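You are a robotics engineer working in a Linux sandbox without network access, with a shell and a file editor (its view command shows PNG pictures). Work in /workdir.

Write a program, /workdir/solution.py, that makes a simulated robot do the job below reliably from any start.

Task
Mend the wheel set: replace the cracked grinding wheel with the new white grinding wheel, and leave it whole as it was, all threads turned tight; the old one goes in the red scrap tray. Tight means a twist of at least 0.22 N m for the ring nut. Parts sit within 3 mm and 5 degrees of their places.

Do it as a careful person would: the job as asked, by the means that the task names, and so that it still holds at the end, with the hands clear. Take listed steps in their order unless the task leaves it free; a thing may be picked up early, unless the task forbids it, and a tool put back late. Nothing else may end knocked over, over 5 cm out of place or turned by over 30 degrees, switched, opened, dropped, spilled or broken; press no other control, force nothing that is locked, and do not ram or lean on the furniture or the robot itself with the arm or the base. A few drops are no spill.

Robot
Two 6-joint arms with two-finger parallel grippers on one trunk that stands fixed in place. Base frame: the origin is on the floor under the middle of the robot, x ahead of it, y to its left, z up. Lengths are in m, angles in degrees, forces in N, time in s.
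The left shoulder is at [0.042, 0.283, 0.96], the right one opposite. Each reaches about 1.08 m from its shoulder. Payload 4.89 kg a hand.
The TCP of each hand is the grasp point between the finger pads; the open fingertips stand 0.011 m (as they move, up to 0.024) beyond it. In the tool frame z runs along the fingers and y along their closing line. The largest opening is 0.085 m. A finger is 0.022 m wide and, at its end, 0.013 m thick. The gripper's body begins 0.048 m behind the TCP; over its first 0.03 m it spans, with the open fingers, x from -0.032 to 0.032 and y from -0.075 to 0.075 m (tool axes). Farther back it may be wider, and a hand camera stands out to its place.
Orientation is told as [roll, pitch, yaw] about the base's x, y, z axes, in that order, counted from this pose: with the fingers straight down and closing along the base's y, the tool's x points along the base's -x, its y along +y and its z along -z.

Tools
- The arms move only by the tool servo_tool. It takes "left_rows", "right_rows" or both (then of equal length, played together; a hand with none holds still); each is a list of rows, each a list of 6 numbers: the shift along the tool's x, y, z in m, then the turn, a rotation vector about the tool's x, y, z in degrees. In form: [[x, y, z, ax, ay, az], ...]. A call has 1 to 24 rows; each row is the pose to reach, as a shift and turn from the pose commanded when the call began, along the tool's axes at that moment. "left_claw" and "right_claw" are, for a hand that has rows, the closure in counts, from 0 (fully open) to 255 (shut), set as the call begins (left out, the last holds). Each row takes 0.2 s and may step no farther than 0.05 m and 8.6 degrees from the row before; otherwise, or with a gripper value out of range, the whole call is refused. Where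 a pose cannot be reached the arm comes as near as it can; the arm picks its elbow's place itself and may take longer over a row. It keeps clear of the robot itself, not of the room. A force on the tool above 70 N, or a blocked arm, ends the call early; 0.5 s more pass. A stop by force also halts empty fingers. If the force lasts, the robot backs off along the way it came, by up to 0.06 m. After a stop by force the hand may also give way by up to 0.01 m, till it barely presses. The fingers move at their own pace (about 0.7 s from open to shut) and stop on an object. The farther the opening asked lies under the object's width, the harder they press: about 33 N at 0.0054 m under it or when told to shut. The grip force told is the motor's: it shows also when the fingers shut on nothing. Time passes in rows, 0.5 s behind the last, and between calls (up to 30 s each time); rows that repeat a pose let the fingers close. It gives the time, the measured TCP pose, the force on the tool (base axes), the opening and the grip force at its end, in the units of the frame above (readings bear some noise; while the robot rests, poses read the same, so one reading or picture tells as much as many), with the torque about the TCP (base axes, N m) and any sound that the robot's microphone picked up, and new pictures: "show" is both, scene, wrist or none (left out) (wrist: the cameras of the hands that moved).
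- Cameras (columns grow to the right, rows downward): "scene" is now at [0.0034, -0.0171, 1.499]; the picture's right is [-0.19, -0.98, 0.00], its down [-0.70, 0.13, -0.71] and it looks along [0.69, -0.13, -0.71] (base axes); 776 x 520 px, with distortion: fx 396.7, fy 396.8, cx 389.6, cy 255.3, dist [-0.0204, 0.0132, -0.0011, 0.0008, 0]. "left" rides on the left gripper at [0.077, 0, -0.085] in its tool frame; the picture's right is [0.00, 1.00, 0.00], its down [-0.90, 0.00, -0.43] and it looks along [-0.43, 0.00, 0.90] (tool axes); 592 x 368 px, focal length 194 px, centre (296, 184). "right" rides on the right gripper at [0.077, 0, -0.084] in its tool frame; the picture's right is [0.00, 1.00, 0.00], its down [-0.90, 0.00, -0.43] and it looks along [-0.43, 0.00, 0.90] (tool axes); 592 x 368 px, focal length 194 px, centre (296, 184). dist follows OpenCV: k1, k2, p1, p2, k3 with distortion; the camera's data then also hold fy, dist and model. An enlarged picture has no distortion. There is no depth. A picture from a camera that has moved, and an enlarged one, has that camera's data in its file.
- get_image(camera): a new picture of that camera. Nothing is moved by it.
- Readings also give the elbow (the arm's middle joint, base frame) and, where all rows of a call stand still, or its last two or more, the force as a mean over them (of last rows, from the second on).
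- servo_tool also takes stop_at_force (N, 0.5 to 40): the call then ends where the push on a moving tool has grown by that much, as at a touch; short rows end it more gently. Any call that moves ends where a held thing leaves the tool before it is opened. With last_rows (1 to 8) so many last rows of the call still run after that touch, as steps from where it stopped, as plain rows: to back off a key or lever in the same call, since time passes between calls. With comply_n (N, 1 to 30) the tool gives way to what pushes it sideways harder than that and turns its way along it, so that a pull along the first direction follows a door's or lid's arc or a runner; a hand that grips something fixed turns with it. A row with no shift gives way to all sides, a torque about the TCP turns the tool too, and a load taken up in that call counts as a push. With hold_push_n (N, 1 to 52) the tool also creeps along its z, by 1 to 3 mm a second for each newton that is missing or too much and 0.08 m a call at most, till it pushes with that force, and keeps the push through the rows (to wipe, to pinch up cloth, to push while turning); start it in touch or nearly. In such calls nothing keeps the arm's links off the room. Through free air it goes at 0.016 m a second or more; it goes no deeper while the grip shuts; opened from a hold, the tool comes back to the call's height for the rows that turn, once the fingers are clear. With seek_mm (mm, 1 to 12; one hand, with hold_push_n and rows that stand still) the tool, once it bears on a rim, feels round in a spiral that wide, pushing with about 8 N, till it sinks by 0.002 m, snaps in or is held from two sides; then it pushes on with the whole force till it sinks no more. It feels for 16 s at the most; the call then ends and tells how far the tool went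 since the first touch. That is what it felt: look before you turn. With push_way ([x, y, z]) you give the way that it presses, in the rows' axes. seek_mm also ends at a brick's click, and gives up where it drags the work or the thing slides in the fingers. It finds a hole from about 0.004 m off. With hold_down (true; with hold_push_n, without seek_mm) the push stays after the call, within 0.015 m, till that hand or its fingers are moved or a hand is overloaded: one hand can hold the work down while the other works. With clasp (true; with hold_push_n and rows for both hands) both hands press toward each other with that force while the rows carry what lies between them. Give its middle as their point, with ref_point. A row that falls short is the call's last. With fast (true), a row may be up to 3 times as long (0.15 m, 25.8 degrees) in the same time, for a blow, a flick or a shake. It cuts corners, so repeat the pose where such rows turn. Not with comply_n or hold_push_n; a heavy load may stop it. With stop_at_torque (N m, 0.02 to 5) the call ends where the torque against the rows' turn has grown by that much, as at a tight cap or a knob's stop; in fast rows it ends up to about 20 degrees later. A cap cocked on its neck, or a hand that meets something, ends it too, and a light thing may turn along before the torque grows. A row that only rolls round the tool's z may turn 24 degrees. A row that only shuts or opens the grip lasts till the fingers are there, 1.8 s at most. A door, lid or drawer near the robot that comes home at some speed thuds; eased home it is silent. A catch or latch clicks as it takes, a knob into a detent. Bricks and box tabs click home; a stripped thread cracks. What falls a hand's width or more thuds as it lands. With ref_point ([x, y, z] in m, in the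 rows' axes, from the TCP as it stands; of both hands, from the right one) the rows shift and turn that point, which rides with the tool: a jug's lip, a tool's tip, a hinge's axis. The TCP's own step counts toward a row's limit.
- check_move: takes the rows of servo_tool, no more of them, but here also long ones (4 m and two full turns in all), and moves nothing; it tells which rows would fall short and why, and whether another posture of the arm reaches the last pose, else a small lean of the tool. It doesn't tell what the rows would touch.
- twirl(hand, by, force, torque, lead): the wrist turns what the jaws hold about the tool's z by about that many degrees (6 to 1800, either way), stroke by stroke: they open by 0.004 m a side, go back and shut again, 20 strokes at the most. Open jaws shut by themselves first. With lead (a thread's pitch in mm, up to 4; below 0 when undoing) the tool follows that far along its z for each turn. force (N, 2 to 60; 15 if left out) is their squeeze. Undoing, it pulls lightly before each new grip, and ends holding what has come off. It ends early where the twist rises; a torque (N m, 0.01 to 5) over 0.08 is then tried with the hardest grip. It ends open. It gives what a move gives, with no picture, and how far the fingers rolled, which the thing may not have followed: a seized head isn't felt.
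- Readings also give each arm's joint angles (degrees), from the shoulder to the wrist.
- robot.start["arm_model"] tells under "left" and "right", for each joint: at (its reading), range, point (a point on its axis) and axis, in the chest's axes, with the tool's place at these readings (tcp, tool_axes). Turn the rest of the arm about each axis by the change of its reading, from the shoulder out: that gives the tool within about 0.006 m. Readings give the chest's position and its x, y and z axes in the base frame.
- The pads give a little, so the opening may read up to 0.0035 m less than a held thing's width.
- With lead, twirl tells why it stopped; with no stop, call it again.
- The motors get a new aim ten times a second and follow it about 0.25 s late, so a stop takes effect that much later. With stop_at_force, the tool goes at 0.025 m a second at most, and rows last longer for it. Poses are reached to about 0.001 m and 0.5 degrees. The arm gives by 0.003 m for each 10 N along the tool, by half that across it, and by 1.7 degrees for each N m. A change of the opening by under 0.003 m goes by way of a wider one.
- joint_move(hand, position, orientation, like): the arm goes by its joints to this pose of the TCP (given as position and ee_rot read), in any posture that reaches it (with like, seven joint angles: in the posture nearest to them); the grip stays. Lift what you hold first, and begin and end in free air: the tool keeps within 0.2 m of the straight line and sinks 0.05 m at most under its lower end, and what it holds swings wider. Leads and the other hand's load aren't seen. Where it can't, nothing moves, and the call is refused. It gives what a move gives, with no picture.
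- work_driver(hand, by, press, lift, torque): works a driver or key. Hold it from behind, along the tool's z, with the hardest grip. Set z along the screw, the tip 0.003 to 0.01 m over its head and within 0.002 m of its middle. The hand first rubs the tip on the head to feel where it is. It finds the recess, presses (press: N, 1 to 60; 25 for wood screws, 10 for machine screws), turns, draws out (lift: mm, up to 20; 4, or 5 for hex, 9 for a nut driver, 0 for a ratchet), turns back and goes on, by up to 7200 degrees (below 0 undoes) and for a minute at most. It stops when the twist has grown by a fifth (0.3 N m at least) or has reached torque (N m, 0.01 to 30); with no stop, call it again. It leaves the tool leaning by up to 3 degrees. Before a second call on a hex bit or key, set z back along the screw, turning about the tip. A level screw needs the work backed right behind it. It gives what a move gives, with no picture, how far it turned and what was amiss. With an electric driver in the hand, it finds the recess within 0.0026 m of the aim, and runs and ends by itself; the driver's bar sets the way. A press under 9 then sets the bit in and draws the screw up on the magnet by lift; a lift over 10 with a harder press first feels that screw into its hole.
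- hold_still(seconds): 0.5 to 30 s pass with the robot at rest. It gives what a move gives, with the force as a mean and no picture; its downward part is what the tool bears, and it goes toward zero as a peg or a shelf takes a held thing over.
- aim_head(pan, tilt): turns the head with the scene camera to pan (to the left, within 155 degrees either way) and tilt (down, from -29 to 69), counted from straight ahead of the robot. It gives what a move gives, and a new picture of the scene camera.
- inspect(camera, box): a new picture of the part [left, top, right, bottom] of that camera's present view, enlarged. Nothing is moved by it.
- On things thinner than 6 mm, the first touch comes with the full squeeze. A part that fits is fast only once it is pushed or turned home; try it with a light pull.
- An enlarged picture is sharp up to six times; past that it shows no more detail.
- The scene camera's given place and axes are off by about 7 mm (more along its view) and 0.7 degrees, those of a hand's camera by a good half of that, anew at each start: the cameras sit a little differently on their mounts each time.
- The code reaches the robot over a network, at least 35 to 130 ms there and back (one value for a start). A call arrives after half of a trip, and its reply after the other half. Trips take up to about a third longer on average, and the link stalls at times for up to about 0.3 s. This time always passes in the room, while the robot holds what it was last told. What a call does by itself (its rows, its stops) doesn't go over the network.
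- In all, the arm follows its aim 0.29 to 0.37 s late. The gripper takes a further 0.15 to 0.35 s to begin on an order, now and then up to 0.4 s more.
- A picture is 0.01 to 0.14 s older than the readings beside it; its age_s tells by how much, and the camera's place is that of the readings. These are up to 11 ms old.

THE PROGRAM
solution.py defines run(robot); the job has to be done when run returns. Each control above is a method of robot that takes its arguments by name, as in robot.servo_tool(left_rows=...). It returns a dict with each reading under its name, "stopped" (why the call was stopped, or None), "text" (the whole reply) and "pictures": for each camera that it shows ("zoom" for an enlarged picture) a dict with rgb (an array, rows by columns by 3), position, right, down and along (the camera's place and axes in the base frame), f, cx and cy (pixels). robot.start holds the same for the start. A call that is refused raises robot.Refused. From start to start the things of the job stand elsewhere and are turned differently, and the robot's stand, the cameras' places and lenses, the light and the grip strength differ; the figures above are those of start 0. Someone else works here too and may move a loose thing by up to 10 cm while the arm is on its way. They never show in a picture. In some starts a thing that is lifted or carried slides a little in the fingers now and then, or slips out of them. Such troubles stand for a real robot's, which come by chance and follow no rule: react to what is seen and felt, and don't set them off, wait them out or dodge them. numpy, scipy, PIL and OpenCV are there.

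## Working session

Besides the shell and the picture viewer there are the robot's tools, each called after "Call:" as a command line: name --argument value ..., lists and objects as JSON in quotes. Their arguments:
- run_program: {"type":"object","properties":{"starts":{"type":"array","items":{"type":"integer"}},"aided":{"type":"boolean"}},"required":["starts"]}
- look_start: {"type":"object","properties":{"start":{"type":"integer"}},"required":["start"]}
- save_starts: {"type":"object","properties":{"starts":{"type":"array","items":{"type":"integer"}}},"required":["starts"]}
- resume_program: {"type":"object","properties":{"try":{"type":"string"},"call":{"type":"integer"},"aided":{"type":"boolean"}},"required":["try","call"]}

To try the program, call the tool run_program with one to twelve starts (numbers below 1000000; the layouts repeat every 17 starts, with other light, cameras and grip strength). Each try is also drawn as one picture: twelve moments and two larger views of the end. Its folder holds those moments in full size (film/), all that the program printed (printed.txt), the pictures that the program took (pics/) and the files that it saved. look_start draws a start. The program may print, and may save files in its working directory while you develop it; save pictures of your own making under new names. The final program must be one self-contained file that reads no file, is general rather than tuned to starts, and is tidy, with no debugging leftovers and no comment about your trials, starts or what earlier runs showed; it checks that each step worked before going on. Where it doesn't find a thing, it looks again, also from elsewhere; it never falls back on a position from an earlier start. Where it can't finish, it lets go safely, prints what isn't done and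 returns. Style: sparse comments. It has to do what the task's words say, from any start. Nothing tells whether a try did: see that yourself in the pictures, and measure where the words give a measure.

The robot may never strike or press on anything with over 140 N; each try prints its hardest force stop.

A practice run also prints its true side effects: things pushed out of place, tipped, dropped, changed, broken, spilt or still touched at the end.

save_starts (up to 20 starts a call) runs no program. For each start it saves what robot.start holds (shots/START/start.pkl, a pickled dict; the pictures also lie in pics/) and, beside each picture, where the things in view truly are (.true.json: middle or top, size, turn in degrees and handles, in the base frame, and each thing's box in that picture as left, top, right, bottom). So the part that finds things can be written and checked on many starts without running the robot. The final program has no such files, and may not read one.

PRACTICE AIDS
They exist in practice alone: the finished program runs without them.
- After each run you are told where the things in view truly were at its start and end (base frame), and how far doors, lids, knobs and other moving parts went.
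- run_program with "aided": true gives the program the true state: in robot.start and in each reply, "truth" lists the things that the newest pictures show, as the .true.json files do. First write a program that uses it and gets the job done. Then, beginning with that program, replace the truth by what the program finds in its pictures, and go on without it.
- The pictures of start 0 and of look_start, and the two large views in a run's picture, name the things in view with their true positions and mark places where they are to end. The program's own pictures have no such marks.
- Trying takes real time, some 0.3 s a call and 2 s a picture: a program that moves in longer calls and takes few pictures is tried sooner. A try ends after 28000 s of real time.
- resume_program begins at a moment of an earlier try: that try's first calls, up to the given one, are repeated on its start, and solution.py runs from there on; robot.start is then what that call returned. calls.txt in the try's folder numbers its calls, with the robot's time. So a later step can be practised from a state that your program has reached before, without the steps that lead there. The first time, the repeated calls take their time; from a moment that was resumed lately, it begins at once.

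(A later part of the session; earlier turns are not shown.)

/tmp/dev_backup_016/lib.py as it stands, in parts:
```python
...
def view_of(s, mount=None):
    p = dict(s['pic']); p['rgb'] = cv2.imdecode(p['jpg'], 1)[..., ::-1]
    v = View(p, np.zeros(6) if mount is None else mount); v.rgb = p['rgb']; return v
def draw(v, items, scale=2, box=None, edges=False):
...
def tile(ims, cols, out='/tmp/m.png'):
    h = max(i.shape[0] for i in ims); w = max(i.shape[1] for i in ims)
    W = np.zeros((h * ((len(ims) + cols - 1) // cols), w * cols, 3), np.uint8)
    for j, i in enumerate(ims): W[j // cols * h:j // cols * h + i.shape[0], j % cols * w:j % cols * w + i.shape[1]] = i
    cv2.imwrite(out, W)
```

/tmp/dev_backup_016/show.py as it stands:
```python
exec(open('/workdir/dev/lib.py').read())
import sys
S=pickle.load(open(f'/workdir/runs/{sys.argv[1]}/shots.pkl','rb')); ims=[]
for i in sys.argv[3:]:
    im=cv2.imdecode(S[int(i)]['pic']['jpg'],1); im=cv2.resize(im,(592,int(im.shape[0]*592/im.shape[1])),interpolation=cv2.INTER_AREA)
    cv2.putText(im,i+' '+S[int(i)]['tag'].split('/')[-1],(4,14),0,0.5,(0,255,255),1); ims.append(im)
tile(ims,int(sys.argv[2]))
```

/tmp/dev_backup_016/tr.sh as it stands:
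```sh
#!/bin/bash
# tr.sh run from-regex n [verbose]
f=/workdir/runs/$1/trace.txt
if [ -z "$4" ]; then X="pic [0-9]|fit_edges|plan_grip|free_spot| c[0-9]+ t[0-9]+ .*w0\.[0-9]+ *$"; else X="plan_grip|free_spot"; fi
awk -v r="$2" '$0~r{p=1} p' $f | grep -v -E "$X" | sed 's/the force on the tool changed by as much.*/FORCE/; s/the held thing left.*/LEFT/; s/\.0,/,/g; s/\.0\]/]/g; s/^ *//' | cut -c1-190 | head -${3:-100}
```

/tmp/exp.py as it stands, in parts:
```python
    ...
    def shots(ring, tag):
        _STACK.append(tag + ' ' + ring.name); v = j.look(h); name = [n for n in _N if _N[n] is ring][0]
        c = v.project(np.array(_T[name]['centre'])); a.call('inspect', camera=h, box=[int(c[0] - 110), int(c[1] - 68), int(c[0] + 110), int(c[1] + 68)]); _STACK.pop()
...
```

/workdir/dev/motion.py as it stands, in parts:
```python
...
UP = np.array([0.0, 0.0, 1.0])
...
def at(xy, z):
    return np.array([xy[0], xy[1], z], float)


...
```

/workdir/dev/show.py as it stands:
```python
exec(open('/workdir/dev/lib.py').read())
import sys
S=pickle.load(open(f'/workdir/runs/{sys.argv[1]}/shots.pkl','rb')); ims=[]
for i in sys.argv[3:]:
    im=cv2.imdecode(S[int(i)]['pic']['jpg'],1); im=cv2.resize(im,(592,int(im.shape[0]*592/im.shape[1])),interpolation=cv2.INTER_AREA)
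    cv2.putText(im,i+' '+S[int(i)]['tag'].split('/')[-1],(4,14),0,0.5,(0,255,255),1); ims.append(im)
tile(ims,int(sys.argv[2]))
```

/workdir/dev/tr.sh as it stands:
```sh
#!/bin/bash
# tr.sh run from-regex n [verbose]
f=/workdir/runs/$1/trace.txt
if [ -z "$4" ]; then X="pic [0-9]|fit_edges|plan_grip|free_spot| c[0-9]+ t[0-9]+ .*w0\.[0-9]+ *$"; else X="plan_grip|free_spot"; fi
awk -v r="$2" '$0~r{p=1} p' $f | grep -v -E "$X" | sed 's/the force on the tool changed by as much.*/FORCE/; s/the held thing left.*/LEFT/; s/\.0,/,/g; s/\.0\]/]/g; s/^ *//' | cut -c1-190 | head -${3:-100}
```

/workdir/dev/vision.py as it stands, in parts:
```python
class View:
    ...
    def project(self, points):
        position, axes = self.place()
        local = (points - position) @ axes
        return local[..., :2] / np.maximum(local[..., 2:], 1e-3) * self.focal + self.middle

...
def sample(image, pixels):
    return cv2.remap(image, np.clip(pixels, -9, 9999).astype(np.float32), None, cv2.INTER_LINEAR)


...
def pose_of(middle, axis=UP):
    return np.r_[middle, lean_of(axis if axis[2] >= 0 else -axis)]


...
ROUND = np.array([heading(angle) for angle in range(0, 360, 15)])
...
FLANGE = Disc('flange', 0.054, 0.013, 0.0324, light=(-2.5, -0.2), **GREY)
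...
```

Call:
run_program --starts '[0,5,8,13,14,15,16,18,19,20,21,23]' --aided true

```text
start 0: the program ran to its end; ended at 722 s after 338 calls; force stops 0; side effects: none; picture: runs/018_start0/film.png
truly, at the start (base frame, m): wheel hub middle [0.818, -0.07, 0.791], turned -90.0 degrees; white grinding wheel middle [0.818, -0.31, 0.767], turned -90.0 degrees; wheel flange middle [0.818, -0.07, 0.793], turned -90.0 degrees; spacer ring middle [0.818, -0.07, 0.805], turned -90.0 degrees; ring nut middle [0.818, -0.07, 0.819], turned -90.0 degrees; cracked grinding wheel middle [0.818, -0.07, 0.779], turned -90.0 degrees; wheel scrap top [0.818, 0.19, 0.724], turned -90.0 degrees; red scrap tray middle [0.818, 0.19, 0.735], turned -90.0 degrees
truly, at the end (base frame, m): wheel hub middle [0.818, -0.07, 0.791], turned -90.0 degrees; white grinding wheel middle [0.818, -0.07, 0.779], turned -90.0 degrees; wheel flange middle [0.818, -0.069, 0.793], turned -87.0 degrees; spacer ring middle [0.667, -0.294, 0.725], turned -87.0 degrees; ring nut middle [0.716, -0.224, 0.727], turned 147.0 degrees; cracked grinding wheel middle [0.813, 0.182, 0.731], turned -88.0 degrees; wheel scrap top [0.818, 0.19, 0.724], turned -90.0 degrees
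Stopped: the flange is not in its place. Not done: fit the flange, fit the spacer ring, fit the ring nut, check the tray.
calls 338 pics 77 time 721.8

start 5: the program ran to its end; ended at 716 s after 337 calls; force stops 0; side effects: none; picture: runs/018_start5/film.png
truly, at the start (base frame, m): wheel hub middle [0.768, -0.12, 0.791], turned -90.0 degrees; white grinding wheel middle [0.768, -0.36, 0.767], turned -90.0 degrees; wheel flange middle [0.768, -0.12, 0.793], turned -90.0 degrees; spacer ring middle [0.768, -0.12, 0.805], turned -90.0 degrees; ring nut middle [0.768, -0.12, 0.819], turned -90.0 degrees; cracked grinding wheel middle [0.768, -0.12, 0.779], turned -90.0 degrees; wheel scrap top [0.768, 0.14, 0.724], turned -90.0 degrees; red scrap tray middle [0.768, 0.14, 0.735], turned -90.0 degrees
truly, at the end (base frame, m): wheel hub middle [0.768, -0.12, 0.791], turned -89.0 degrees; white grinding wheel middle [0.768, -0.12, 0.779], turned -89.0 degrees; wheel flange middle [0.768, -0.12, 0.793], turned -87.0 degrees; spacer ring middle [0.598, -0.331, 0.725], turned -88.0 degrees; ring nut middle [0.664, -0.276, 0.727], turned 149.0 degrees; cracked grinding wheel middle [0.767, 0.14, 0.731], turned -90.0 degrees; wheel scrap top [0.768, 0.14, 0.724], turned -90.0 degrees
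Stopped: the flange is not in its place. Not done: fit the flange, fit the spacer ring, fit the ring nut, check the tray.
calls 337 pics 75 time 716.4

start 8: the program ran to its end; ended at 716 s after 361 calls; force stops 0; side effects: none; picture: runs/018_start8/film.png
truly, at the start (base frame, m): wheel hub middle [0.868, -0.07, 0.791], turned -90.0 degrees; white grinding wheel middle [0.868, -0.31, 0.767], turned -90.0 degrees; wheel flange middle [0.868, -0.07, 0.793], turned -90.0 degrees; spacer ring middle [0.868, -0.07, 0.805], turned -90.0 degrees; ring nut middle [0.868, -0.07, 0.819], turned -90.0 degrees; cracked grinding wheel middle [0.868, -0.07, 0.779], turned -90.0 degrees; wheel scrap top [0.868, 0.19, 0.724], turned -90.0 degrees
truly, at the end (base frame, m): wheel hub middle [0.868, -0.07, 0.791], turned -90.0 degrees; white grinding wheel middle [0.868, -0.07, 0.779], turned -89.0 degrees; wheel flange middle [0.868, -0.07, 0.793], turned -86.0 degrees; spacer ring middle [0.689, 0.085, 0.725], turned -88.0 degrees; ring nut middle [0.758, -0.225, 0.727], turned 150.0 degrees; cracked grinding wheel middle [0.863, 0.193, 0.731], turned -87.0 degrees; wheel scrap top [0.868, 0.19, 0.724], turned -90.0 degrees
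Stopped: the flange is not in its place. Not done: fit the flange, fit the spacer ring, fit the ring nut, check the tray.
calls 361 pics 76 time 715.9

start 13: the program ran to its end; ended at 702 s after 353 calls; force stops 0; side effects: none; picture: runs/018_start13/film.png
truly, at the start (base frame, m): wheel hub middle [0.868, 0.03, 0.791], turned -90.0 degrees; white grinding wheel middle [0.868, -0.21, 0.767], turned -90.0 degrees; wheel flange middle [0.868, 0.03, 0.793], turned -90.0 degrees; spacer ring middle [0.868, 0.03, 0.805], turned -90.0 degrees; ring nut middle [0.868, 0.03, 0.819], turned -90.0 degrees; cracked grinding wheel middle [0.868, 0.03, 0.779], turned -90.0 degrees; wheel scrap top [0.868, 0.29, 0.724], turned -90.0 degrees; red scrap tray middle [0.868, 0.29, 0.735], turned -90.0 degrees
truly, at the end (base frame, m): wheel hub middle [0.868, 0.03, 0.791], turned -90.0 degrees; white grinding wheel middle [0.867, 0.03, 0.779], turned -90.0 degrees; wheel flange middle [0.868, 0.03, 0.793], turned -55.0 degrees; spacer ring middle [0.688, 0.199, 0.725], turned -88.0 degrees; ring nut middle [0.724, -0.125, 0.727], turned 136.0 degrees; cracked grinding wheel middle [0.858, 0.288, 0.731], turned -85.0 degrees; wheel scrap top [0.868, 0.29, 0.724], turned -90.0 degrees
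Stopped: the flange is not in its place. Not done: fit the flange, fit the spacer ring, fit the ring nut, check the tray.
calls 353 pics 76 time 701.8

start 14: the program ran to its end; ended at 668 s after 354 calls; force stops 0; side effects: none; picture: runs/018_start14/film.png
truly, at the start (base frame, m): wheel hub middle [0.768, 0.03, 0.791], turned -90.0 degrees; white grinding wheel middle [0.768, -0.21, 0.767], turned -90.0 degrees; wheel flange middle [0.768, 0.03, 0.793], turned -90.0 degrees; spacer ring middle [0.768, 0.03, 0.805], turned -90.0 degrees; ring nut middle [0.768, 0.03, 0.819], turned -90.0 degrees; cracked grinding wheel middle [0.768, 0.03, 0.779], turned -90.0 degrees; wheel scrap top [0.768, 0.29, 0.724], turned -90.0 degrees; red scrap tray middle [0.768, 0.29, 0.735], turned -90.0 degrees
truly, at the end (base frame, m): wheel hub middle [0.768, 0.03, 0.791], turned -90.0 degrees; white grinding wheel middle [0.768, 0.03, 0.779], turned -90.0 degrees; wheel flange middle [0.768, 0.03, 0.793], turned -87.0 degrees; spacer ring middle [0.633, -0.206, 0.725], turned -87.0 degrees; ring nut middle [0.662, -0.125, 0.727], turned 151.0 degrees; cracked grinding wheel middle [0.764, 0.287, 0.731], turned -87.0 degrees; wheel scrap top [0.768, 0.29, 0.724], turned -90.0 degrees; red scrap tray middle [0.768, 0.29, 0.735], turned -90.0 degrees
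Stopped: the flange is not in its place. Not done: fit the flange, fit the spacer ring, fit the ring nut, check the tray.
calls 354 pics 75 time 668.1

start 15: the program ran to its end; ended at 772 s after 363 calls; force stops 0; side effects: none; picture: runs/018_start15/film.png
truly, at the start (base frame, m): wheel hub middle [0.768, -0.02, 0.791], turned -90.0 degrees; white grinding wheel middle [0.768, -0.26, 0.767], turned -90.0 degrees; wheel flange middle [0.768, -0.02, 0.793], turned -90.0 degrees; spacer ring middle [0.768, -0.02, 0.805], turned -90.0 degrees; ring nut middle [0.768, -0.02, 0.819], turned -90.0 degrees; cracked grinding wheel middle [0.768, -0.02, 0.779], turned -90.0 degrees; wheel scrap top [0.768, 0.24, 0.724], turned -90.0 degrees; leaflet middle [1.002, -0.062, 0.853], turned -88.0 degrees; red scrap tray middle [0.768, 0.24, 0.735], turned -90.0 degrees
truly, at the end (base frame, m): wheel hub middle [0.768, -0.02, 0.791], turned -90.0 degrees; white grinding wheel middle [0.767, -0.02, 0.779], turned -89.0 degrees; wheel flange middle [0.768, -0.02, 0.793], turned -77.0 degrees; spacer ring middle [0.623, -0.256, 0.725], turned -87.0 degrees; ring nut middle [0.658, -0.177, 0.727], turned 146.0 degrees; cracked grinding wheel middle [0.768, 0.239, 0.731], turned -88.0 degrees; wheel scrap top [0.768, 0.24, 0.724], turned -90.0 degrees; red scrap tray middle [0.768, 0.24, 0.735], turned -90.0 degrees
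Stopped: the flange is not in its place. Not done: fit the flange, fit the spacer ring, fit the ring nut, check the tray.
calls 363 pics 82 time 772.2

start 16: the program ran to its end; ended at 53 s after 24 calls; force stops 0; side effects: none; picture: runs/018_start16/film.png
truly, at the start (base frame, m): wheel hub middle [0.868, -0.07, 0.791], turned -90.0 degrees; white grinding wheel middle [0.868, -0.31, 0.767], turned -90.0 degrees; wheel flange middle [0.868, -0.07, 0.793], turned -90.0 degrees; spacer ring middle [0.868, -0.07, 0.805], turned -90.0 degrees; ring nut middle [0.868, -0.07, 0.819], turned -90.0 degrees; cracked grinding wheel middle [0.868, -0.07, 0.779], turned -90.0 degrees; wheel scrap top [0.868, 0.19, 0.724], turned -90.0 degrees
truly, at the end (base frame, m): wheel hub middle [0.868, -0.07, 0.791], turned -90.0 degrees; white grinding wheel middle [0.868, -0.31, 0.767], turned -90.0 degrees; wheel flange middle [0.868, -0.07, 0.793], turned -90.0 degrees; spacer ring middle [0.868, -0.07, 0.805], turned -90.0 degrees; ring nut middle [0.868, -0.07, 0.819], turned -90.0 degrees; cracked grinding wheel middle [0.868, -0.07, 0.779], turned -90.0 degrees; wheel scrap top [0.868, 0.19, 0.724], turned -90.0 degrees
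Stopped: the ring nut is not where the pictures put it. Not done: look the bench over, take off the ring nut, take off the spacer ring, take off the flange, scrap the cracked wheel, fit the white wheel, fit the flange, fit the spacer ring, fit the ring nut, check the tray.
calls 24 pics 9 time 53.2

start 18: the program ran to its end; ended at 722 s after 365 calls; force stops 0; side effects: none; picture: runs/018_start18/film.png
truly, at the start (base frame, m): wheel hub middle [0.718, 0.08, 0.791], turned -90.0 degrees; white grinding wheel middle [0.718, -0.16, 0.767], turned -90.0 degrees; wheel flange middle [0.718, 0.08, 0.793], turned -90.0 degrees; spacer ring middle [0.718, 0.08, 0.805], turned -90.0 degrees; ring nut middle [0.718, 0.08, 0.819], turned -90.0 degrees; cracked grinding wheel middle [0.718, 0.08, 0.779], turned -90.0 degrees; wheel scrap top [0.718, 0.34, 0.724], turned -90.0 degrees; red scrap tray middle [0.718, 0.34, 0.735], turned -90.0 degrees
truly, at the end (base frame, m): wheel hub middle [0.718, 0.08, 0.791], turned -90.0 degrees; white grinding wheel middle [0.718, 0.081, 0.779], turned -90.0 degrees; wheel flange middle [0.718, 0.081, 0.793], turned -88.0 degrees; spacer ring middle [0.563, -0.145, 0.725], turned -87.0 degrees; ring nut middle [0.612, -0.076, 0.727], turned 151.0 degrees; cracked grinding wheel middle [0.712, 0.334, 0.731], turned -88.0 degrees; wheel scrap top [0.718, 0.34, 0.724], turned -90.0 degrees; red scrap tray middle [0.718, 0.34, 0.735], turned -90.0 degrees
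Stopped: the flange is not in its place. Not done: fit the flange, fit the spacer ring, fit the ring nut, check the tray.
calls 365 pics 76 time 722.1

start 19: the program ran to its end; ended at 719 s after 358 calls; force stops 0; side effects: none; picture: runs/018_start19/film.png
truly, at the start (base frame, m): wheel hub middle [0.818, -0.02, 0.791], turned -90.0 degrees; white grinding wheel middle [0.818, -0.26, 0.767], turned -90.0 degrees; wheel flange middle [0.818, -0.02, 0.793], turned -90.0 degrees; spacer ring middle [0.818, -0.02, 0.805], turned -90.0 degrees; ring nut middle [0.818, -0.02, 0.819], turned -90.0 degrees; cracked grinding wheel middle [0.818, -0.02, 0.779], turned -90.0 degrees; wheel scrap top [0.818, 0.24, 0.724], turned -90.0 degrees; red scrap tray middle [0.818, 0.24, 0.735], turned -90.0 degrees
truly, at the end (base frame, m): wheel hub middle [0.818, -0.02, 0.791], turned -90.0 degrees; white grinding wheel middle [0.818, -0.02, 0.779], turned -92.0 degrees; wheel flange middle [0.819, -0.02, 0.793], turned -81.0 degrees; spacer ring middle [0.647, -0.23, 0.725], turned -87.0 degrees; ring nut middle [0.713, -0.174, 0.727], turned 147.0 degrees; cracked grinding wheel middle [0.816, 0.241, 0.731], turned -88.0 degrees; wheel scrap top [0.818, 0.24, 0.724], turned -90.0 degrees
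Stopped: the flange is not in its place. Not done: fit the flange, fit the spacer ring, fit the ring nut, check the tray.
calls 358 pics 77 time 718.8

start 20: the program ran to its end; ended at 796 s after 402 calls; force stops 0; side effects: none; picture: runs/018_start20/film.png
truly, at the start (base frame, m): wheel hub middle [0.868, -0.07, 0.791], turned -90.0 degrees; white grinding wheel middle [0.868, -0.31, 0.767], turned -90.0 degrees; wheel flange middle [0.868, -0.07, 0.793], turned -90.0 degrees; spacer ring middle [0.868, -0.07, 0.805], turned -90.0 degrees; ring nut middle [0.868, -0.07, 0.819], turned -90.0 degrees; cracked grinding wheel middle [0.868, -0.07, 0.779], turned -90.0 degrees; wheel scrap top [0.868, 0.19, 0.724], turned -90.0 degrees; red scrap tray middle [0.868, 0.19, 0.735], turned -90.0 degrees
truly, at the end (base frame, m): wheel hub middle [0.868, -0.07, 0.791], turned -90.0 degrees; white grinding wheel middle [0.868, -0.07, 0.779], turned -89.0 degrees; wheel flange middle [0.868, -0.07, 0.793], turned -76.0 degrees; spacer ring middle [0.694, -0.276, 0.725], turned -88.0 degrees; ring nut middle [0.764, -0.225, 0.727], turned 150.0 degrees; cracked grinding wheel middle [0.864, 0.189, 0.731], turned -88.0 degrees; wheel scrap top [0.868, 0.19, 0.724], turned -90.0 degrees
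Stopped: the flange is not in its place. Not done: fit the flange, fit the spacer ring, fit the ring nut, check the tray.
calls 402 pics 82 time 796.1

start 21: the program ran to its end; ended at 682 s after 334 calls; force stops 0; side effects: none; picture: runs/018_start21/film.png
truly, at the start (base frame, m): wheel hub middle [0.718, -0.02, 0.791], turned -90.0 degrees; white grinding wheel middle [0.718, -0.26, 0.767], turned -90.0 degrees; wheel flange middle [0.718, -0.02, 0.793], turned -90.0 degrees; spacer ring middle [0.718, -0.02, 0.805], turned -90.0 degrees; ring nut middle [0.718, -0.02, 0.819], turned -90.0 degrees; cracked grinding wheel middle [0.718, -0.02, 0.779], turned -90.0 degrees; wheel scrap top [0.718, 0.24, 0.724], turned -90.0 degrees; red scrap tray middle [0.718, 0.24, 0.735], turned -90.0 degrees; leaflet middle [0.986, -0.101, 0.853], turned -80.0 degrees
truly, at the end (base frame, m): wheel hub middle [0.718, -0.02, 0.791], turned -88.0 degrees; white grinding wheel middle [0.718, -0.02, 0.779], turned -89.0 degrees; wheel flange middle [0.718, -0.02, 0.793], turned -98.0 degrees; spacer ring middle [0.57, -0.214, 0.725], turned -82.0 degrees; ring nut middle [0.613, -0.174, 0.727], turned 153.0 degrees; cracked grinding wheel middle [0.715, 0.236, 0.731], turned -86.0 degrees; wheel scrap top [0.718, 0.24, 0.724], turned -90.0 degrees; red scrap tray middle [0.718, 0.24, 0.735], turned -90.0 degrees
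Stopped: the flange is not in its place. Not done: fit the flange, fit the spacer ring, fit the ring nut, check the tray.
calls 334 pics 75 time 682.1

start 23: the program ran to its end; ended at 750 s after 373 calls; force stops 0; side effects: none; picture: runs/018_start23/film.png
truly, at the start (base frame, m): wheel hub middle [0.768, 0.08, 0.791], turned -90.0 degrees; white grinding wheel middle [0.768, -0.16, 0.767], turned -90.0 degrees; wheel flange middle [0.768, 0.08, 0.793], turned -90.0 degrees; spacer ring middle [0.768, 0.08, 0.805], turned -90.0 degrees; ring nut middle [0.768, 0.08, 0.819], turned -90.0 degrees; cracked grinding wheel middle [0.768, 0.08, 0.779], turned -90.0 degrees; wheel scrap top [0.768, 0.34, 0.724], turned -90.0 degrees; red scrap tray middle [0.768, 0.34, 0.735], turned -90.0 degrees
truly, at the end (base frame, m): wheel hub middle [0.768, 0.08, 0.791], turned -90.0 degrees; white grinding wheel middle [0.768, 0.08, 0.779], turned -89.0 degrees; wheel flange middle [0.768, 0.08, 0.793], turned -86.0 degrees; spacer ring middle [0.629, -0.157, 0.725], turned -85.0 degrees; ring nut middle [0.659, -0.075, 0.727], turned 155.0 degrees; cracked grinding wheel middle [0.763, 0.337, 0.731], turned -85.0 degrees; wheel scrap top [0.768, 0.34, 0.724], turned -90.0 degrees; red scrap tray middle [0.768, 0.34, 0.735], turned -90.0 degrees
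Stopped: the flange is not in its place. Not done: fit the flange, fit the spacer ring, fit the ring nut, check the tray.
calls 373 pics 77 time 750.4
```

```bash
cd /workdir && dev/tr.sh 018_start0 "mount_ring flange" 60; echo; cat runs/018_start16/trace.txt | cut -c1-200
```

```text
mount_ring flange
find flange
search flange ([0.6981, -0.3713, 0.7257] t0.7, 0.5282) err [0.1, 1.7, -0.3] tilt 0
=> find [0.698, -0.3715, 0.7263] t0.0 err [0, 1.5, 0.3] tilt 0 [0.698, -0.3715, 0.7263] t0.0
pick flange right
still_there flange right
nudge flange ([0.6978, -0.3714, 0.7263] t0, 0.6044) err [-0.2, 1.6, 0.3] tilt 0
=> still_there True 
TRUTH wheel flange [0.698, -0.371, 0.727] -87.0 0
=> pick True 
thread_on flange
carry flange (right) [0.8185, -0.0691, 0.7933] t0.0 0
TRUTH wheel flange [0.698, -0.371, 0.737] -87.0 0
TRUTH wheel flange [0.801, -0.111, 0.837] -87.0 0
TRUTH wheel flange [0.819, -0.069, 0.838] -87.0 0
=> carry True 
in_hand flange
support flange 0.9306 
=> in_hand ([0.8194, -0.0685, 0.8367] t0.1, [0.819, -0.0685, 0.8373] t0.7) err [0.4, 0.5, -1.3] tilt 0err [-0, 0.5, -0.7] tilt 0
TRUTH wheel flange [0.818, -0.069, 0.794] -87.0 0
=> thread_on True 
find flange
search flange ([0.8196, -0.0699, 0.8056] t25, 0.4211) err [1.6, -0.9, 12.6] tilt 0
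search flange ([0.8206, -0.0691, 0.7967] t12.5, 0.4008) err [2.6, -0.1, 3.7] tilt 0
=> find [0.8184, -0.0681, 0.7954] t4.1 err [0.4, 0.9, 2.4] tilt 0 [0.8184, -0.0681, 0.7954] t4.1
press_home flange
feel 0.7998 14.0892 20 0.0340
c252 t517 r [0.8181, -0.0687, 0.8229] y14 F[-0, 1, 4] Tz0.02 w0.0345 in row 15 (right hand): FORCE
=> feel 0.7991 
=> press_home False 
find flange
search flange ([0.8194, -0.0703, 0.8057] t25.3, 0.4303) err [1.4, -1.3, 12.7] tilt 0
search flange ([0.8208, -0.0692, 0.7976] t12.4, 0.4083) err [2.8, -0.2, 4.6] tilt 0
=> find [0.8185, -0.0681, 0.7957] t3.8 err [0.5, 0.9, 2.7] tilt 0 [0.8185, -0.0681, 0.7957] t3.8
press_home flange
feel 0.7998 8.9408 20 0.0340
c262 t541 r [0.8184, -0.0688, 0.823] y9 F[-0, 0, 3] Tz0.00 w0.0341 in row 15 (right hand): FORCE
=> feel 0.7992 
=> press_home False 
find flange
search flange ([0.8198, -0.0698, 0.8058] t23.9, 0.4233) err [1.8, -0.8, 12.8] tilt 0
search flange ([0.8207, -0.0692, 0.7979] t13.3, 0.4022) err [2.7, -0.2, 4.9] tilt 0
=> find [0.8184, -0.0681, 0.7958] t4.5 err [0.4, 0.9, 2.8] tilt 0 [0.8184, -0.0681, 0.7958] t4.5
press_home flange
feel 0.7998 14.5167 20 0.0340
c272 t565 r [0.8185, -0.0685, 0.8232] y14 F[0, 1, 3] Tz0.01 w0.0341 in row 15 (right hand): FORCE
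=> feel 0.7994 
=> press_home False 
find flange
search flange ([0.82, -0.0694, 0.8051] t23.7, 0.4321) err [2, -0.4, 12.1] tilt 0
search flange ([0.8208, -0.0691, 0.7968] t12.3, 0.4055) err [2.8, -0.1, 3.8] tilt 0
=> find [0.8184, -0.068, 0.7955] t4.3 err [0.4, 1, 2.5] tilt 0 [0.8184, -0.068, 0.7955] t4.3
press_home flange
feel 0.7998 8.8411 20 0.0340
=> feel 0.7990 
=> press_home False 
find flange
search flange ([0.8195, -0.0699, 0.8061] t27.9, 0.4281) err [1.5, -0.9, 13.1] tilt 0
search flange ([0.8212, -0.0689, 0.7985] t14.7, 0.4121) err [3.2, 0.1, 5.5] tilt 0
=> find [0.8184, -0.0679, 0.7957] t3.7 err [0.4, 1.1, 2.7] tilt 0 [0.8184, -0.0679, 0.7957] t3.7

survey 
  sight_wheel 
       pic 0 scene
       NEWKEY taken 
       search cracked wheel ([0.8935, -0.0596, 0.7573] t0.0, 0.4720) err [25.5, 10.4, -21.7] tilt 0
       fit_edges cracked wheel [0.8835, -0.0584, 0.7656] t0.0 err [15.5, 11.6, -13.4] tilt 0
    => sight_wheel [0.8835, -0.0584, 0.7656] t0.0 
  calibrate left [0.8835, -0.0584, 0.7656] t0.0
       NEWKEY left_mean force [0.05, -0.47, 0.84]
       NEWKEY right_mean force [-0.16, 0.04, -0.23]
       pic 1 left
       search cracked wheel ([0.8685, -0.0781, 0.7725] t0.0, 0.5930) err [0.5, -8.1, -6.5] tilt 0
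       fit_edges cracked wheel [0.8684, -0.0788, 0.7738] t0.0 err [0.4, -8.8, -5.2] tilt 0
       pic 2 left
       search cracked wheel ([0.8589, -0.0706, 0.7746] t0.0, 0.5755) err [-9.1, -0.6, -4.4] tilt 0
       fit_edges cracked wheel [0.8593, -0.0706, 0.7742] t0.0 err [-8.7, -0.6, -4.8] tilt 0
       pic 3 left
       search cracked wheel ([0.8695, -0.0779, 0.7726] t0.0, 0.5509) err [1.5, -7.9, -6.4] tilt 0
       fit_edges cracked wheel [0.8688, -0.0784, 0.7743] t0.0 err [0.8, -8.4, -4.7] tilt 0
       pic 4 left
       search cracked wheel ([0.8756, -0.069, 0.776] t0.0, 0.5629) err [7.6, 1.0, -3.0] tilt 0
       fit_edges cracked wheel [0.8762, -0.0692, 0.7751] t0.0 err [8.2, 0.8, -3.9] tilt 0
       fit_edges cracked wheel [0.8677, -0.0699, 0.7746] t0.0 err [-0.3, 0.1, -4.4] tilt 0
    => calibrate ([0.8677, -0.0699, 0.7746] t0.0, [0.0049, 0.4302, -0.9027]) 
  calibrate right [0.8677, -0.0699, 0.7746] t0.0
       pic 5 right
       search cracked wheel ([0.8658, -0.068, 0.78] t0.0, 0.4735) err [-2.2, 2.0, 1.0] tilt 0
       fit_edges cracked wheel [0.8658, -0.0682, 0.7817] t0.0 err [-2.2, 1.8, 2.7] tilt 0
       pic 6 right
       search cracked wheel ([0.8666, -0.0719, 0.7831] t0.0, 0.4943) err [-1.4, -1.9, 4.1] tilt 0
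       fit_edges cracked wheel [0.8675, -0.0718, 0.7818] t0.0 err [-0.5, -1.8, 2.8] tilt 0
       pic 7 right
       search cracked wheel ([0.9329, -0.0539, 0.7467] t0.0, 0.4120) err [64.9, 16.1, -32.3] tilt 0
       fit_edges cracked wheel [0.9249, -0.0548, 0.7551] t0.0 err [56.9, 15.2, -23.9] tilt 0
       pic 8 right
       search cracked wheel ([0.8696, -0.0669, 0.7818] t0.0, 0.4235) err [1.6, 3.1, 2.8] tilt 0
       fit_edges cracked wheel [0.8695, -0.0666, 0.7819] t0.0 err [1.5, 3.4, 2.9] tilt 0
       fit_edges cracked wheel [0.8765, -0.0664, 0.7624] t0.0 err [8.5, 3.6, -16.6] tilt 0
    => calibrate ([0.8765, -0.0664, 0.7624] t0.0, [-0.0044, 0.4291, -0.9033]) 
  feel 0.8089
       c22 t48 r [0.8766, -0.0665, 0.8489] y-0 F[0.0, 1.0, -0.0] Tz-0.02 w0.0378 in row 2 (right hand): the force on the tool changed by as much as 
    => feel 0.8256 
```

```bash
cd /workdir && cat dev/lib.py dev/data.py; python3 dev/show.py 018_start16 3 1 2 3 5 6 7 8; cp /tmp/m.png /tmp/m1.png; awk '/mount_ring flange/{p=1} p' runs/018_start0/trace.txt | grep -n "pic" | head -12
```

```text
import pickle, json, time
exec(open('/workdir/dev/motion.py').read()); exec(open('/workdir/dev/vision.py').read())
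np.set_printoptions(precision=4, suppress=True, linewidth=200)
NAMES = {'cracked grinding wheel': OLD, 'white grinding wheel': NEW, 'wheel flange': FLANGE, 'spacer ring': SPACER, 'ring nut': NUT, 'red scrap tray': TRAY}
def view_of(s, mount=None):
    p = dict(s['pic']); p['rgb'] = cv2.imdecode(p['jpg'], 1)[..., ::-1]
    v = View(p, np.zeros(6) if mount is None else mount); v.rgb = p['rgb']; return v
def draw(v, items, scale=2, box=None, edges=False):
    im = cv2.resize(np.ascontiguousarray(v.rgb[..., ::-1]), None, fx=scale, fy=scale, interpolation=cv2.INTER_CUBIC)
    def dot(px, col):
        for x, y in px:
            if abs(x) < 5000 and abs(y) < 5000: cv2.circle(im, (int((x + .5) * scale), int((y + .5) * scale)), 0, col, -1)
    if edges: dot(v.edges()[0], (0, 255, 255))
    for th, pose in items:
        if pose is None: continue
        if th is TRAY: pts = th.wall()
        else: pts = np.vstack([np.array([heading(a) for a in range(0, 360, 4)]) * r + UP * h for r, h, _ in th.circles()])
        dot(v.project(pts @ turn(pose[3:]).T + pose[:3]), (255, 0, 255))
    if box is not None: im = im[int(box[1] * scale):int(box[3] * scale), int(box[0] * scale):int(box[2] * scale)]
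    return im
def tile(ims, cols, out='/tmp/m.png'):
    h = max(i.shape[0] for i in ims); w = max(i.shape[1] for i in ims)
    W = np.zeros((h * ((len(ims) + cols - 1) // cols), w * cols, 3), np.uint8)
    for j, i in enumerate(ims): W[j // cols * h:j // cols * h + i.shape[0], j % cols * w:j % cols * w + i.shape[1]] = i
    cv2.imwrite(out, W)
exec(open('/workdir/dev/lib.py').read())
import glob
OLDM={13:dict(left=[-1.28,-2.66,-1.12,-.12,.01,-.04],right=[-3.06,1.74,-7.51,.13,-.01,.44]),3:dict(left=[-2.38,1.37,-8.55,.08,.27,-.05],right=[.11,1.15,3.75,-.4,.13,-.12]),6:dict(left=[-3.02,6.06,4.99,-.03,.27,.11],right=[1.54,.41,4.18,.4,-.08,-.46])}
BIAS={13:[.46,.59,0],3:[-.77,.82,0],6:[-.36,-.33,0]}
def ring_shots(runs):
    for f in runs:
        S=pickle.load(open(f'/workdir/runs/{f}/shots.pkl','rb')); st=int(f.split('start')[1])
        for i,s in enumerate(S):
            if s['cam']=='scene': continue
            for n,th in NAMES.items():
                if 'mount' in s:
                    if not s['tag'].endswith(th.name) or n not in s['seen']: continue
                    m=s['mount']; bias=np.r_[s['hub']-S[0]['truth']['wheel hub']['centre'][:2],0]
                else:
                    if not s['tag'].endswith(n): continue
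                    m=np.array(OLDM[st][s['cam']])*[1e-3,1e-3,1e-3,1,1,1]; bias=np.array(BIAS[st])/1e3
                c=np.array(s['truth'][n]['centre'])+bias
                if th is not TRAY and s['truth'][n]['tilt']%180==0 and abs(c[2]-0.72-th.thickness/2)<0.001: c[2]=0.72+th.thickness/2
                yield f,i,s,th,view_of(s,m),c,s['truth'][n]['tilt']
3:       pic 46 right
4:       pic 47 right
9:  pick flange right
17:         pic 48 right
23:    => pick True 
34:         pic 49 right
47:       pic 50 right
48:       pic 51 right
50:       pic 52 right
60:       pic 53 right
61:       pic 54 right
63:       pic 55 right
```

View /tmp/m1.png

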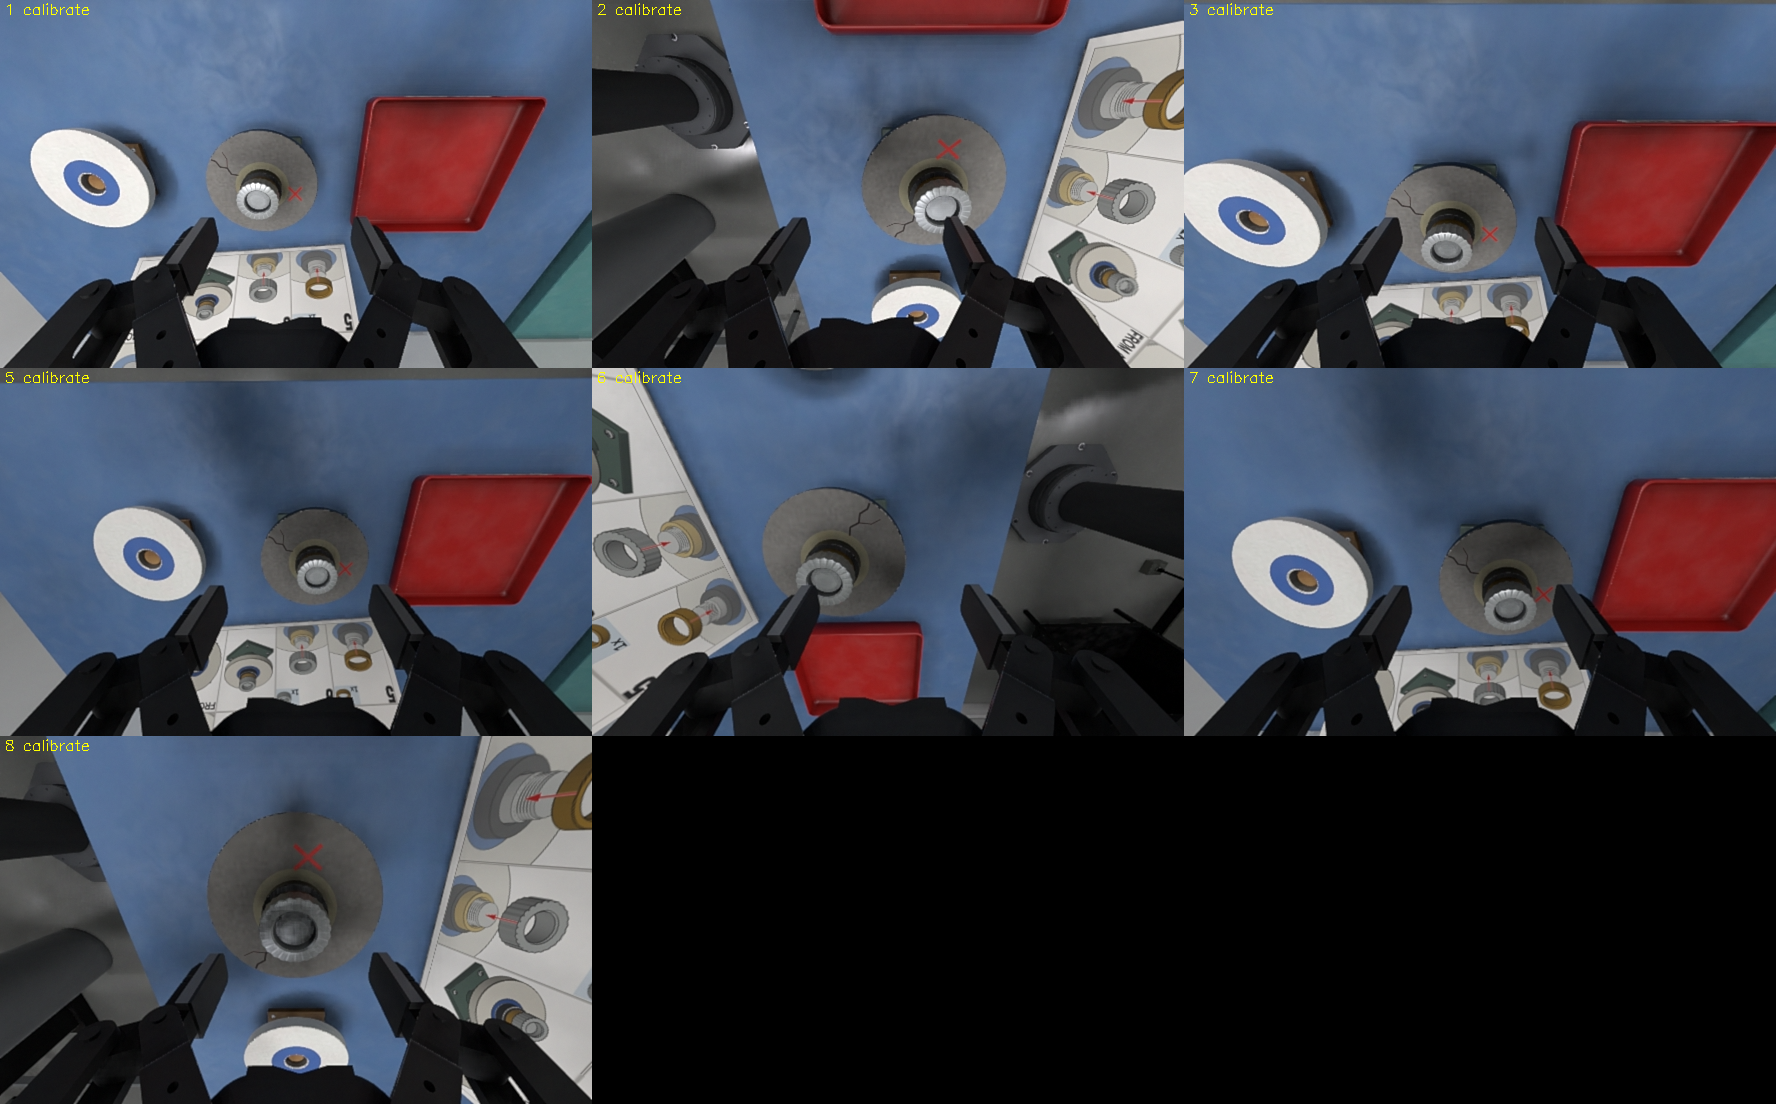

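```bash
cd /workdir && cat > /tmp/t1.py <<'EOF'
exec(open('/workdir/dev/data.py').read())
runs=sorted(r.split('/')[-1] for r in glob.glob('/workdir/runs/018_*')+glob.glob('/workdir/runs/017_*'))
for r in runs:
    S=pickle.load(open(f'/workdir/runs/{r}/shots.pkl','rb'))
    out=[]
    for i,s in enumerate(S[:9]):
        v=view_of(s)
        c=np.array(S[0]['truth']['cracked grinding wheel']['centre'])+UP*0.0075
        if s['cam']=='scene': 
            continue
        px=v.project(c+ROUND*0.058)[None]
        L=sample(v.light,px)[0];R=sample(v.red,px)[0];B=sample(v.blue,px)[0]
        out.append((np.percentile(L,25),np.percentile(L,80),np.median(R),np.median(B)))
    o=np.array(out); print(r,'light lo',o[:,0].round(2),'hi %.2f'%o[:,1].max(),'red %.2f %.2f blue %.2f %.2f'%(o[:,2].min(),o[:,2].max(),o[:,3].min(),o[:,3].max()))
EOF
python3 /tmp/t1.py; python3 - <<'EOF'
exec(open('/workdir/dev/lib.py').read())
ims=[]
for r in ('018_start0','018_start14','018_start19'):
  S=pickle.load(open(f'/workdir/runs/{r}/shots.pkl','rb'))
  idx=[i for i,s in enumerate(S) if s['tag'].startswith('mount_ring flange/find') and abs(s['truth']['wheel flange']['centre'][2]-0.793)<0.002][:3]
  for i in idx:
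    s=S[i]; v=view_of(s,s['mount']); p=pose_of(at(s['hub'],s['top']+0.067+0.0065)); c=v.project(p[:3])
    ims.append(draw(v,[(FLANGE,p)],5,(c[0]-55,c[1]-40,c[0]+55,c[1]+40)))
tile(ims,3)
EOF
```

```text
017_start0 light lo [-0.17 -0.23 -0.2  -0.19 -0.25 -0.24 -0.39 -0.2 ] hi 0.11 red 0.01 0.04 blue -0.05 -0.03
017_start1 light lo [-0.28 -0.26 -0.35 -0.28 -0.01 -0.08 -0.11 -0.13] hi 0.17 red 0.02 0.04 blue -0.02 -0.01
017_start10 light lo [-0.11 -0.25 -0.2  -0.21 -0.24 -0.24 -0.26 -0.21] hi 0.07 red 0.03 0.05 blue -0.03 -0.02
017_start11 light lo [-0.08 -0.21 -0.19 -0.21 -0.27 -0.29 -0.25 -0.28] hi 0.16 red 0.02 0.04 blue -0.05 -0.04
017_start12 light lo [-0.25 -0.21 -0.32 -0.18 -0.08 -0.14 -0.22 -0.18] hi 0.09 red 0.01 0.03 blue -0.04 -0.03
017_start13 light lo [-0.2  -0.25 -0.34 -0.22 -0.1  -0.15 -0.18 -0.17] hi 0.10 red 0.02 0.04 blue -0.04 -0.03
017_start2 light lo [-0.11 -0.19 -0.22 -0.24 -0.22 -0.2  -0.31 -0.19] hi 0.08 red 0.01 0.03 blue -0.05 -0.03
017_start4 light lo [-0.23 -0.2  -0.3  -0.23 -0.02 -0.19 -0.18 -0.21] hi 0.18 red 0.01 0.04 blue -0.03 -0.01
017_start5 light lo [-0.11 -0.23 -0.23 -0.23 -0.28 -0.23 -0.32 -0.19] hi 0.09 red 0.02 0.04 blue -0.05 -0.04
017_start7 light lo [-0.11 -0.2  -0.25 -0.16 -0.27 -0.32 -0.41 -0.23] hi 0.15 red 0.01 0.04 blue -0.06 -0.04
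017_start8 light lo [-0.12 -0.2  -0.27 -0.23 -0.22 -0.24 -0.33 -0.18] hi 0.13 red 0.02 0.04 blue -0.05 -0.03
017_start9 light lo [-0.03 -0.18 -0.16 -0.15 -0.25 -0.24 -0.25 -0.26] hi 0.09 red 0.01 0.03 blue -0.05 -0.03
018_start0 light lo [-0.16 -0.23 -0.2  -0.2  -0.24 -0.26 -0.39 -0.24] hi 0.11 red 0.01 0.04 blue -0.06 -0.03
018_start13 light lo [-0.2  -0.24 -0.34 -0.21 -0.11 -0.15 -0.18 -0.17] hi 0.10 red 0.02 0.04 blue -0.04 -0.03
018_start14 light lo [-0.32 -0.29 -0.4  -0.24 -0.04 -0.18 -0.18 -0.18] hi 0.09 red 0.02 0.04 blue -0.04 -0.02
018_start15 light lo [-0.06 -0.17 -0.15 -0.21 -0.21 -0.2  -0.21 -0.18] hi 0.09 red 0.01 0.03 blue -0.04 -0.02
018_start16 light lo [-0.15 -0.22 -0.19 -0.29 -0.34 -0.36 -0.42 -0.29] hi 0.14 red 0.02 0.04 blue -0.05 -0.03
018_start18 light lo [-0.29 -0.29 -0.39 -0.23 -0.04 -0.11 -0.19 -0.14] hi 0.09 red 0.02 0.04 blue -0.05 -0.03
018_start19 light lo [-0.04 -0.15 -0.12 -0.2  -0.2  -0.18 -0.4  -0.18] hi 0.11 red 0.02 0.05 blue -0.04 -0.02
018_start20 light lo [-0.07 -0.23 -0.19 -0.19 -0.29 -0.33 -0.42 -0.35] hi 0.11 red 0.01 0.03 blue -0.06 -0.03
018_start21 light lo [-0.1  -0.17 -0.2  -0.19 -0.24 -0.28 -0.41 -0.2 ] hi 0.09 red 0.01 0.04 blue -0.05 -0.03
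018_start23 light lo [-0.24 -0.28 -0.25 -0.19 -0.07 -0.15 -0.18 -0.15] hi 0.11 red 0.02 0.03 blue -0.05 -0.03
018_start5 light lo [-0.11 -0.25 -0.27 -0.23 -0.28 -0.24 -0.33 -0.22] hi 0.09 red 0.02 0.04 blue -0.05 -0.04
018_start8 light lo [-0.1  -0.22 -0.27 -0.23 -0.22 -0.24 -0.32 -0.18] hi 0.14 red 0.02 0.04 blue -0.05 -0.03
```

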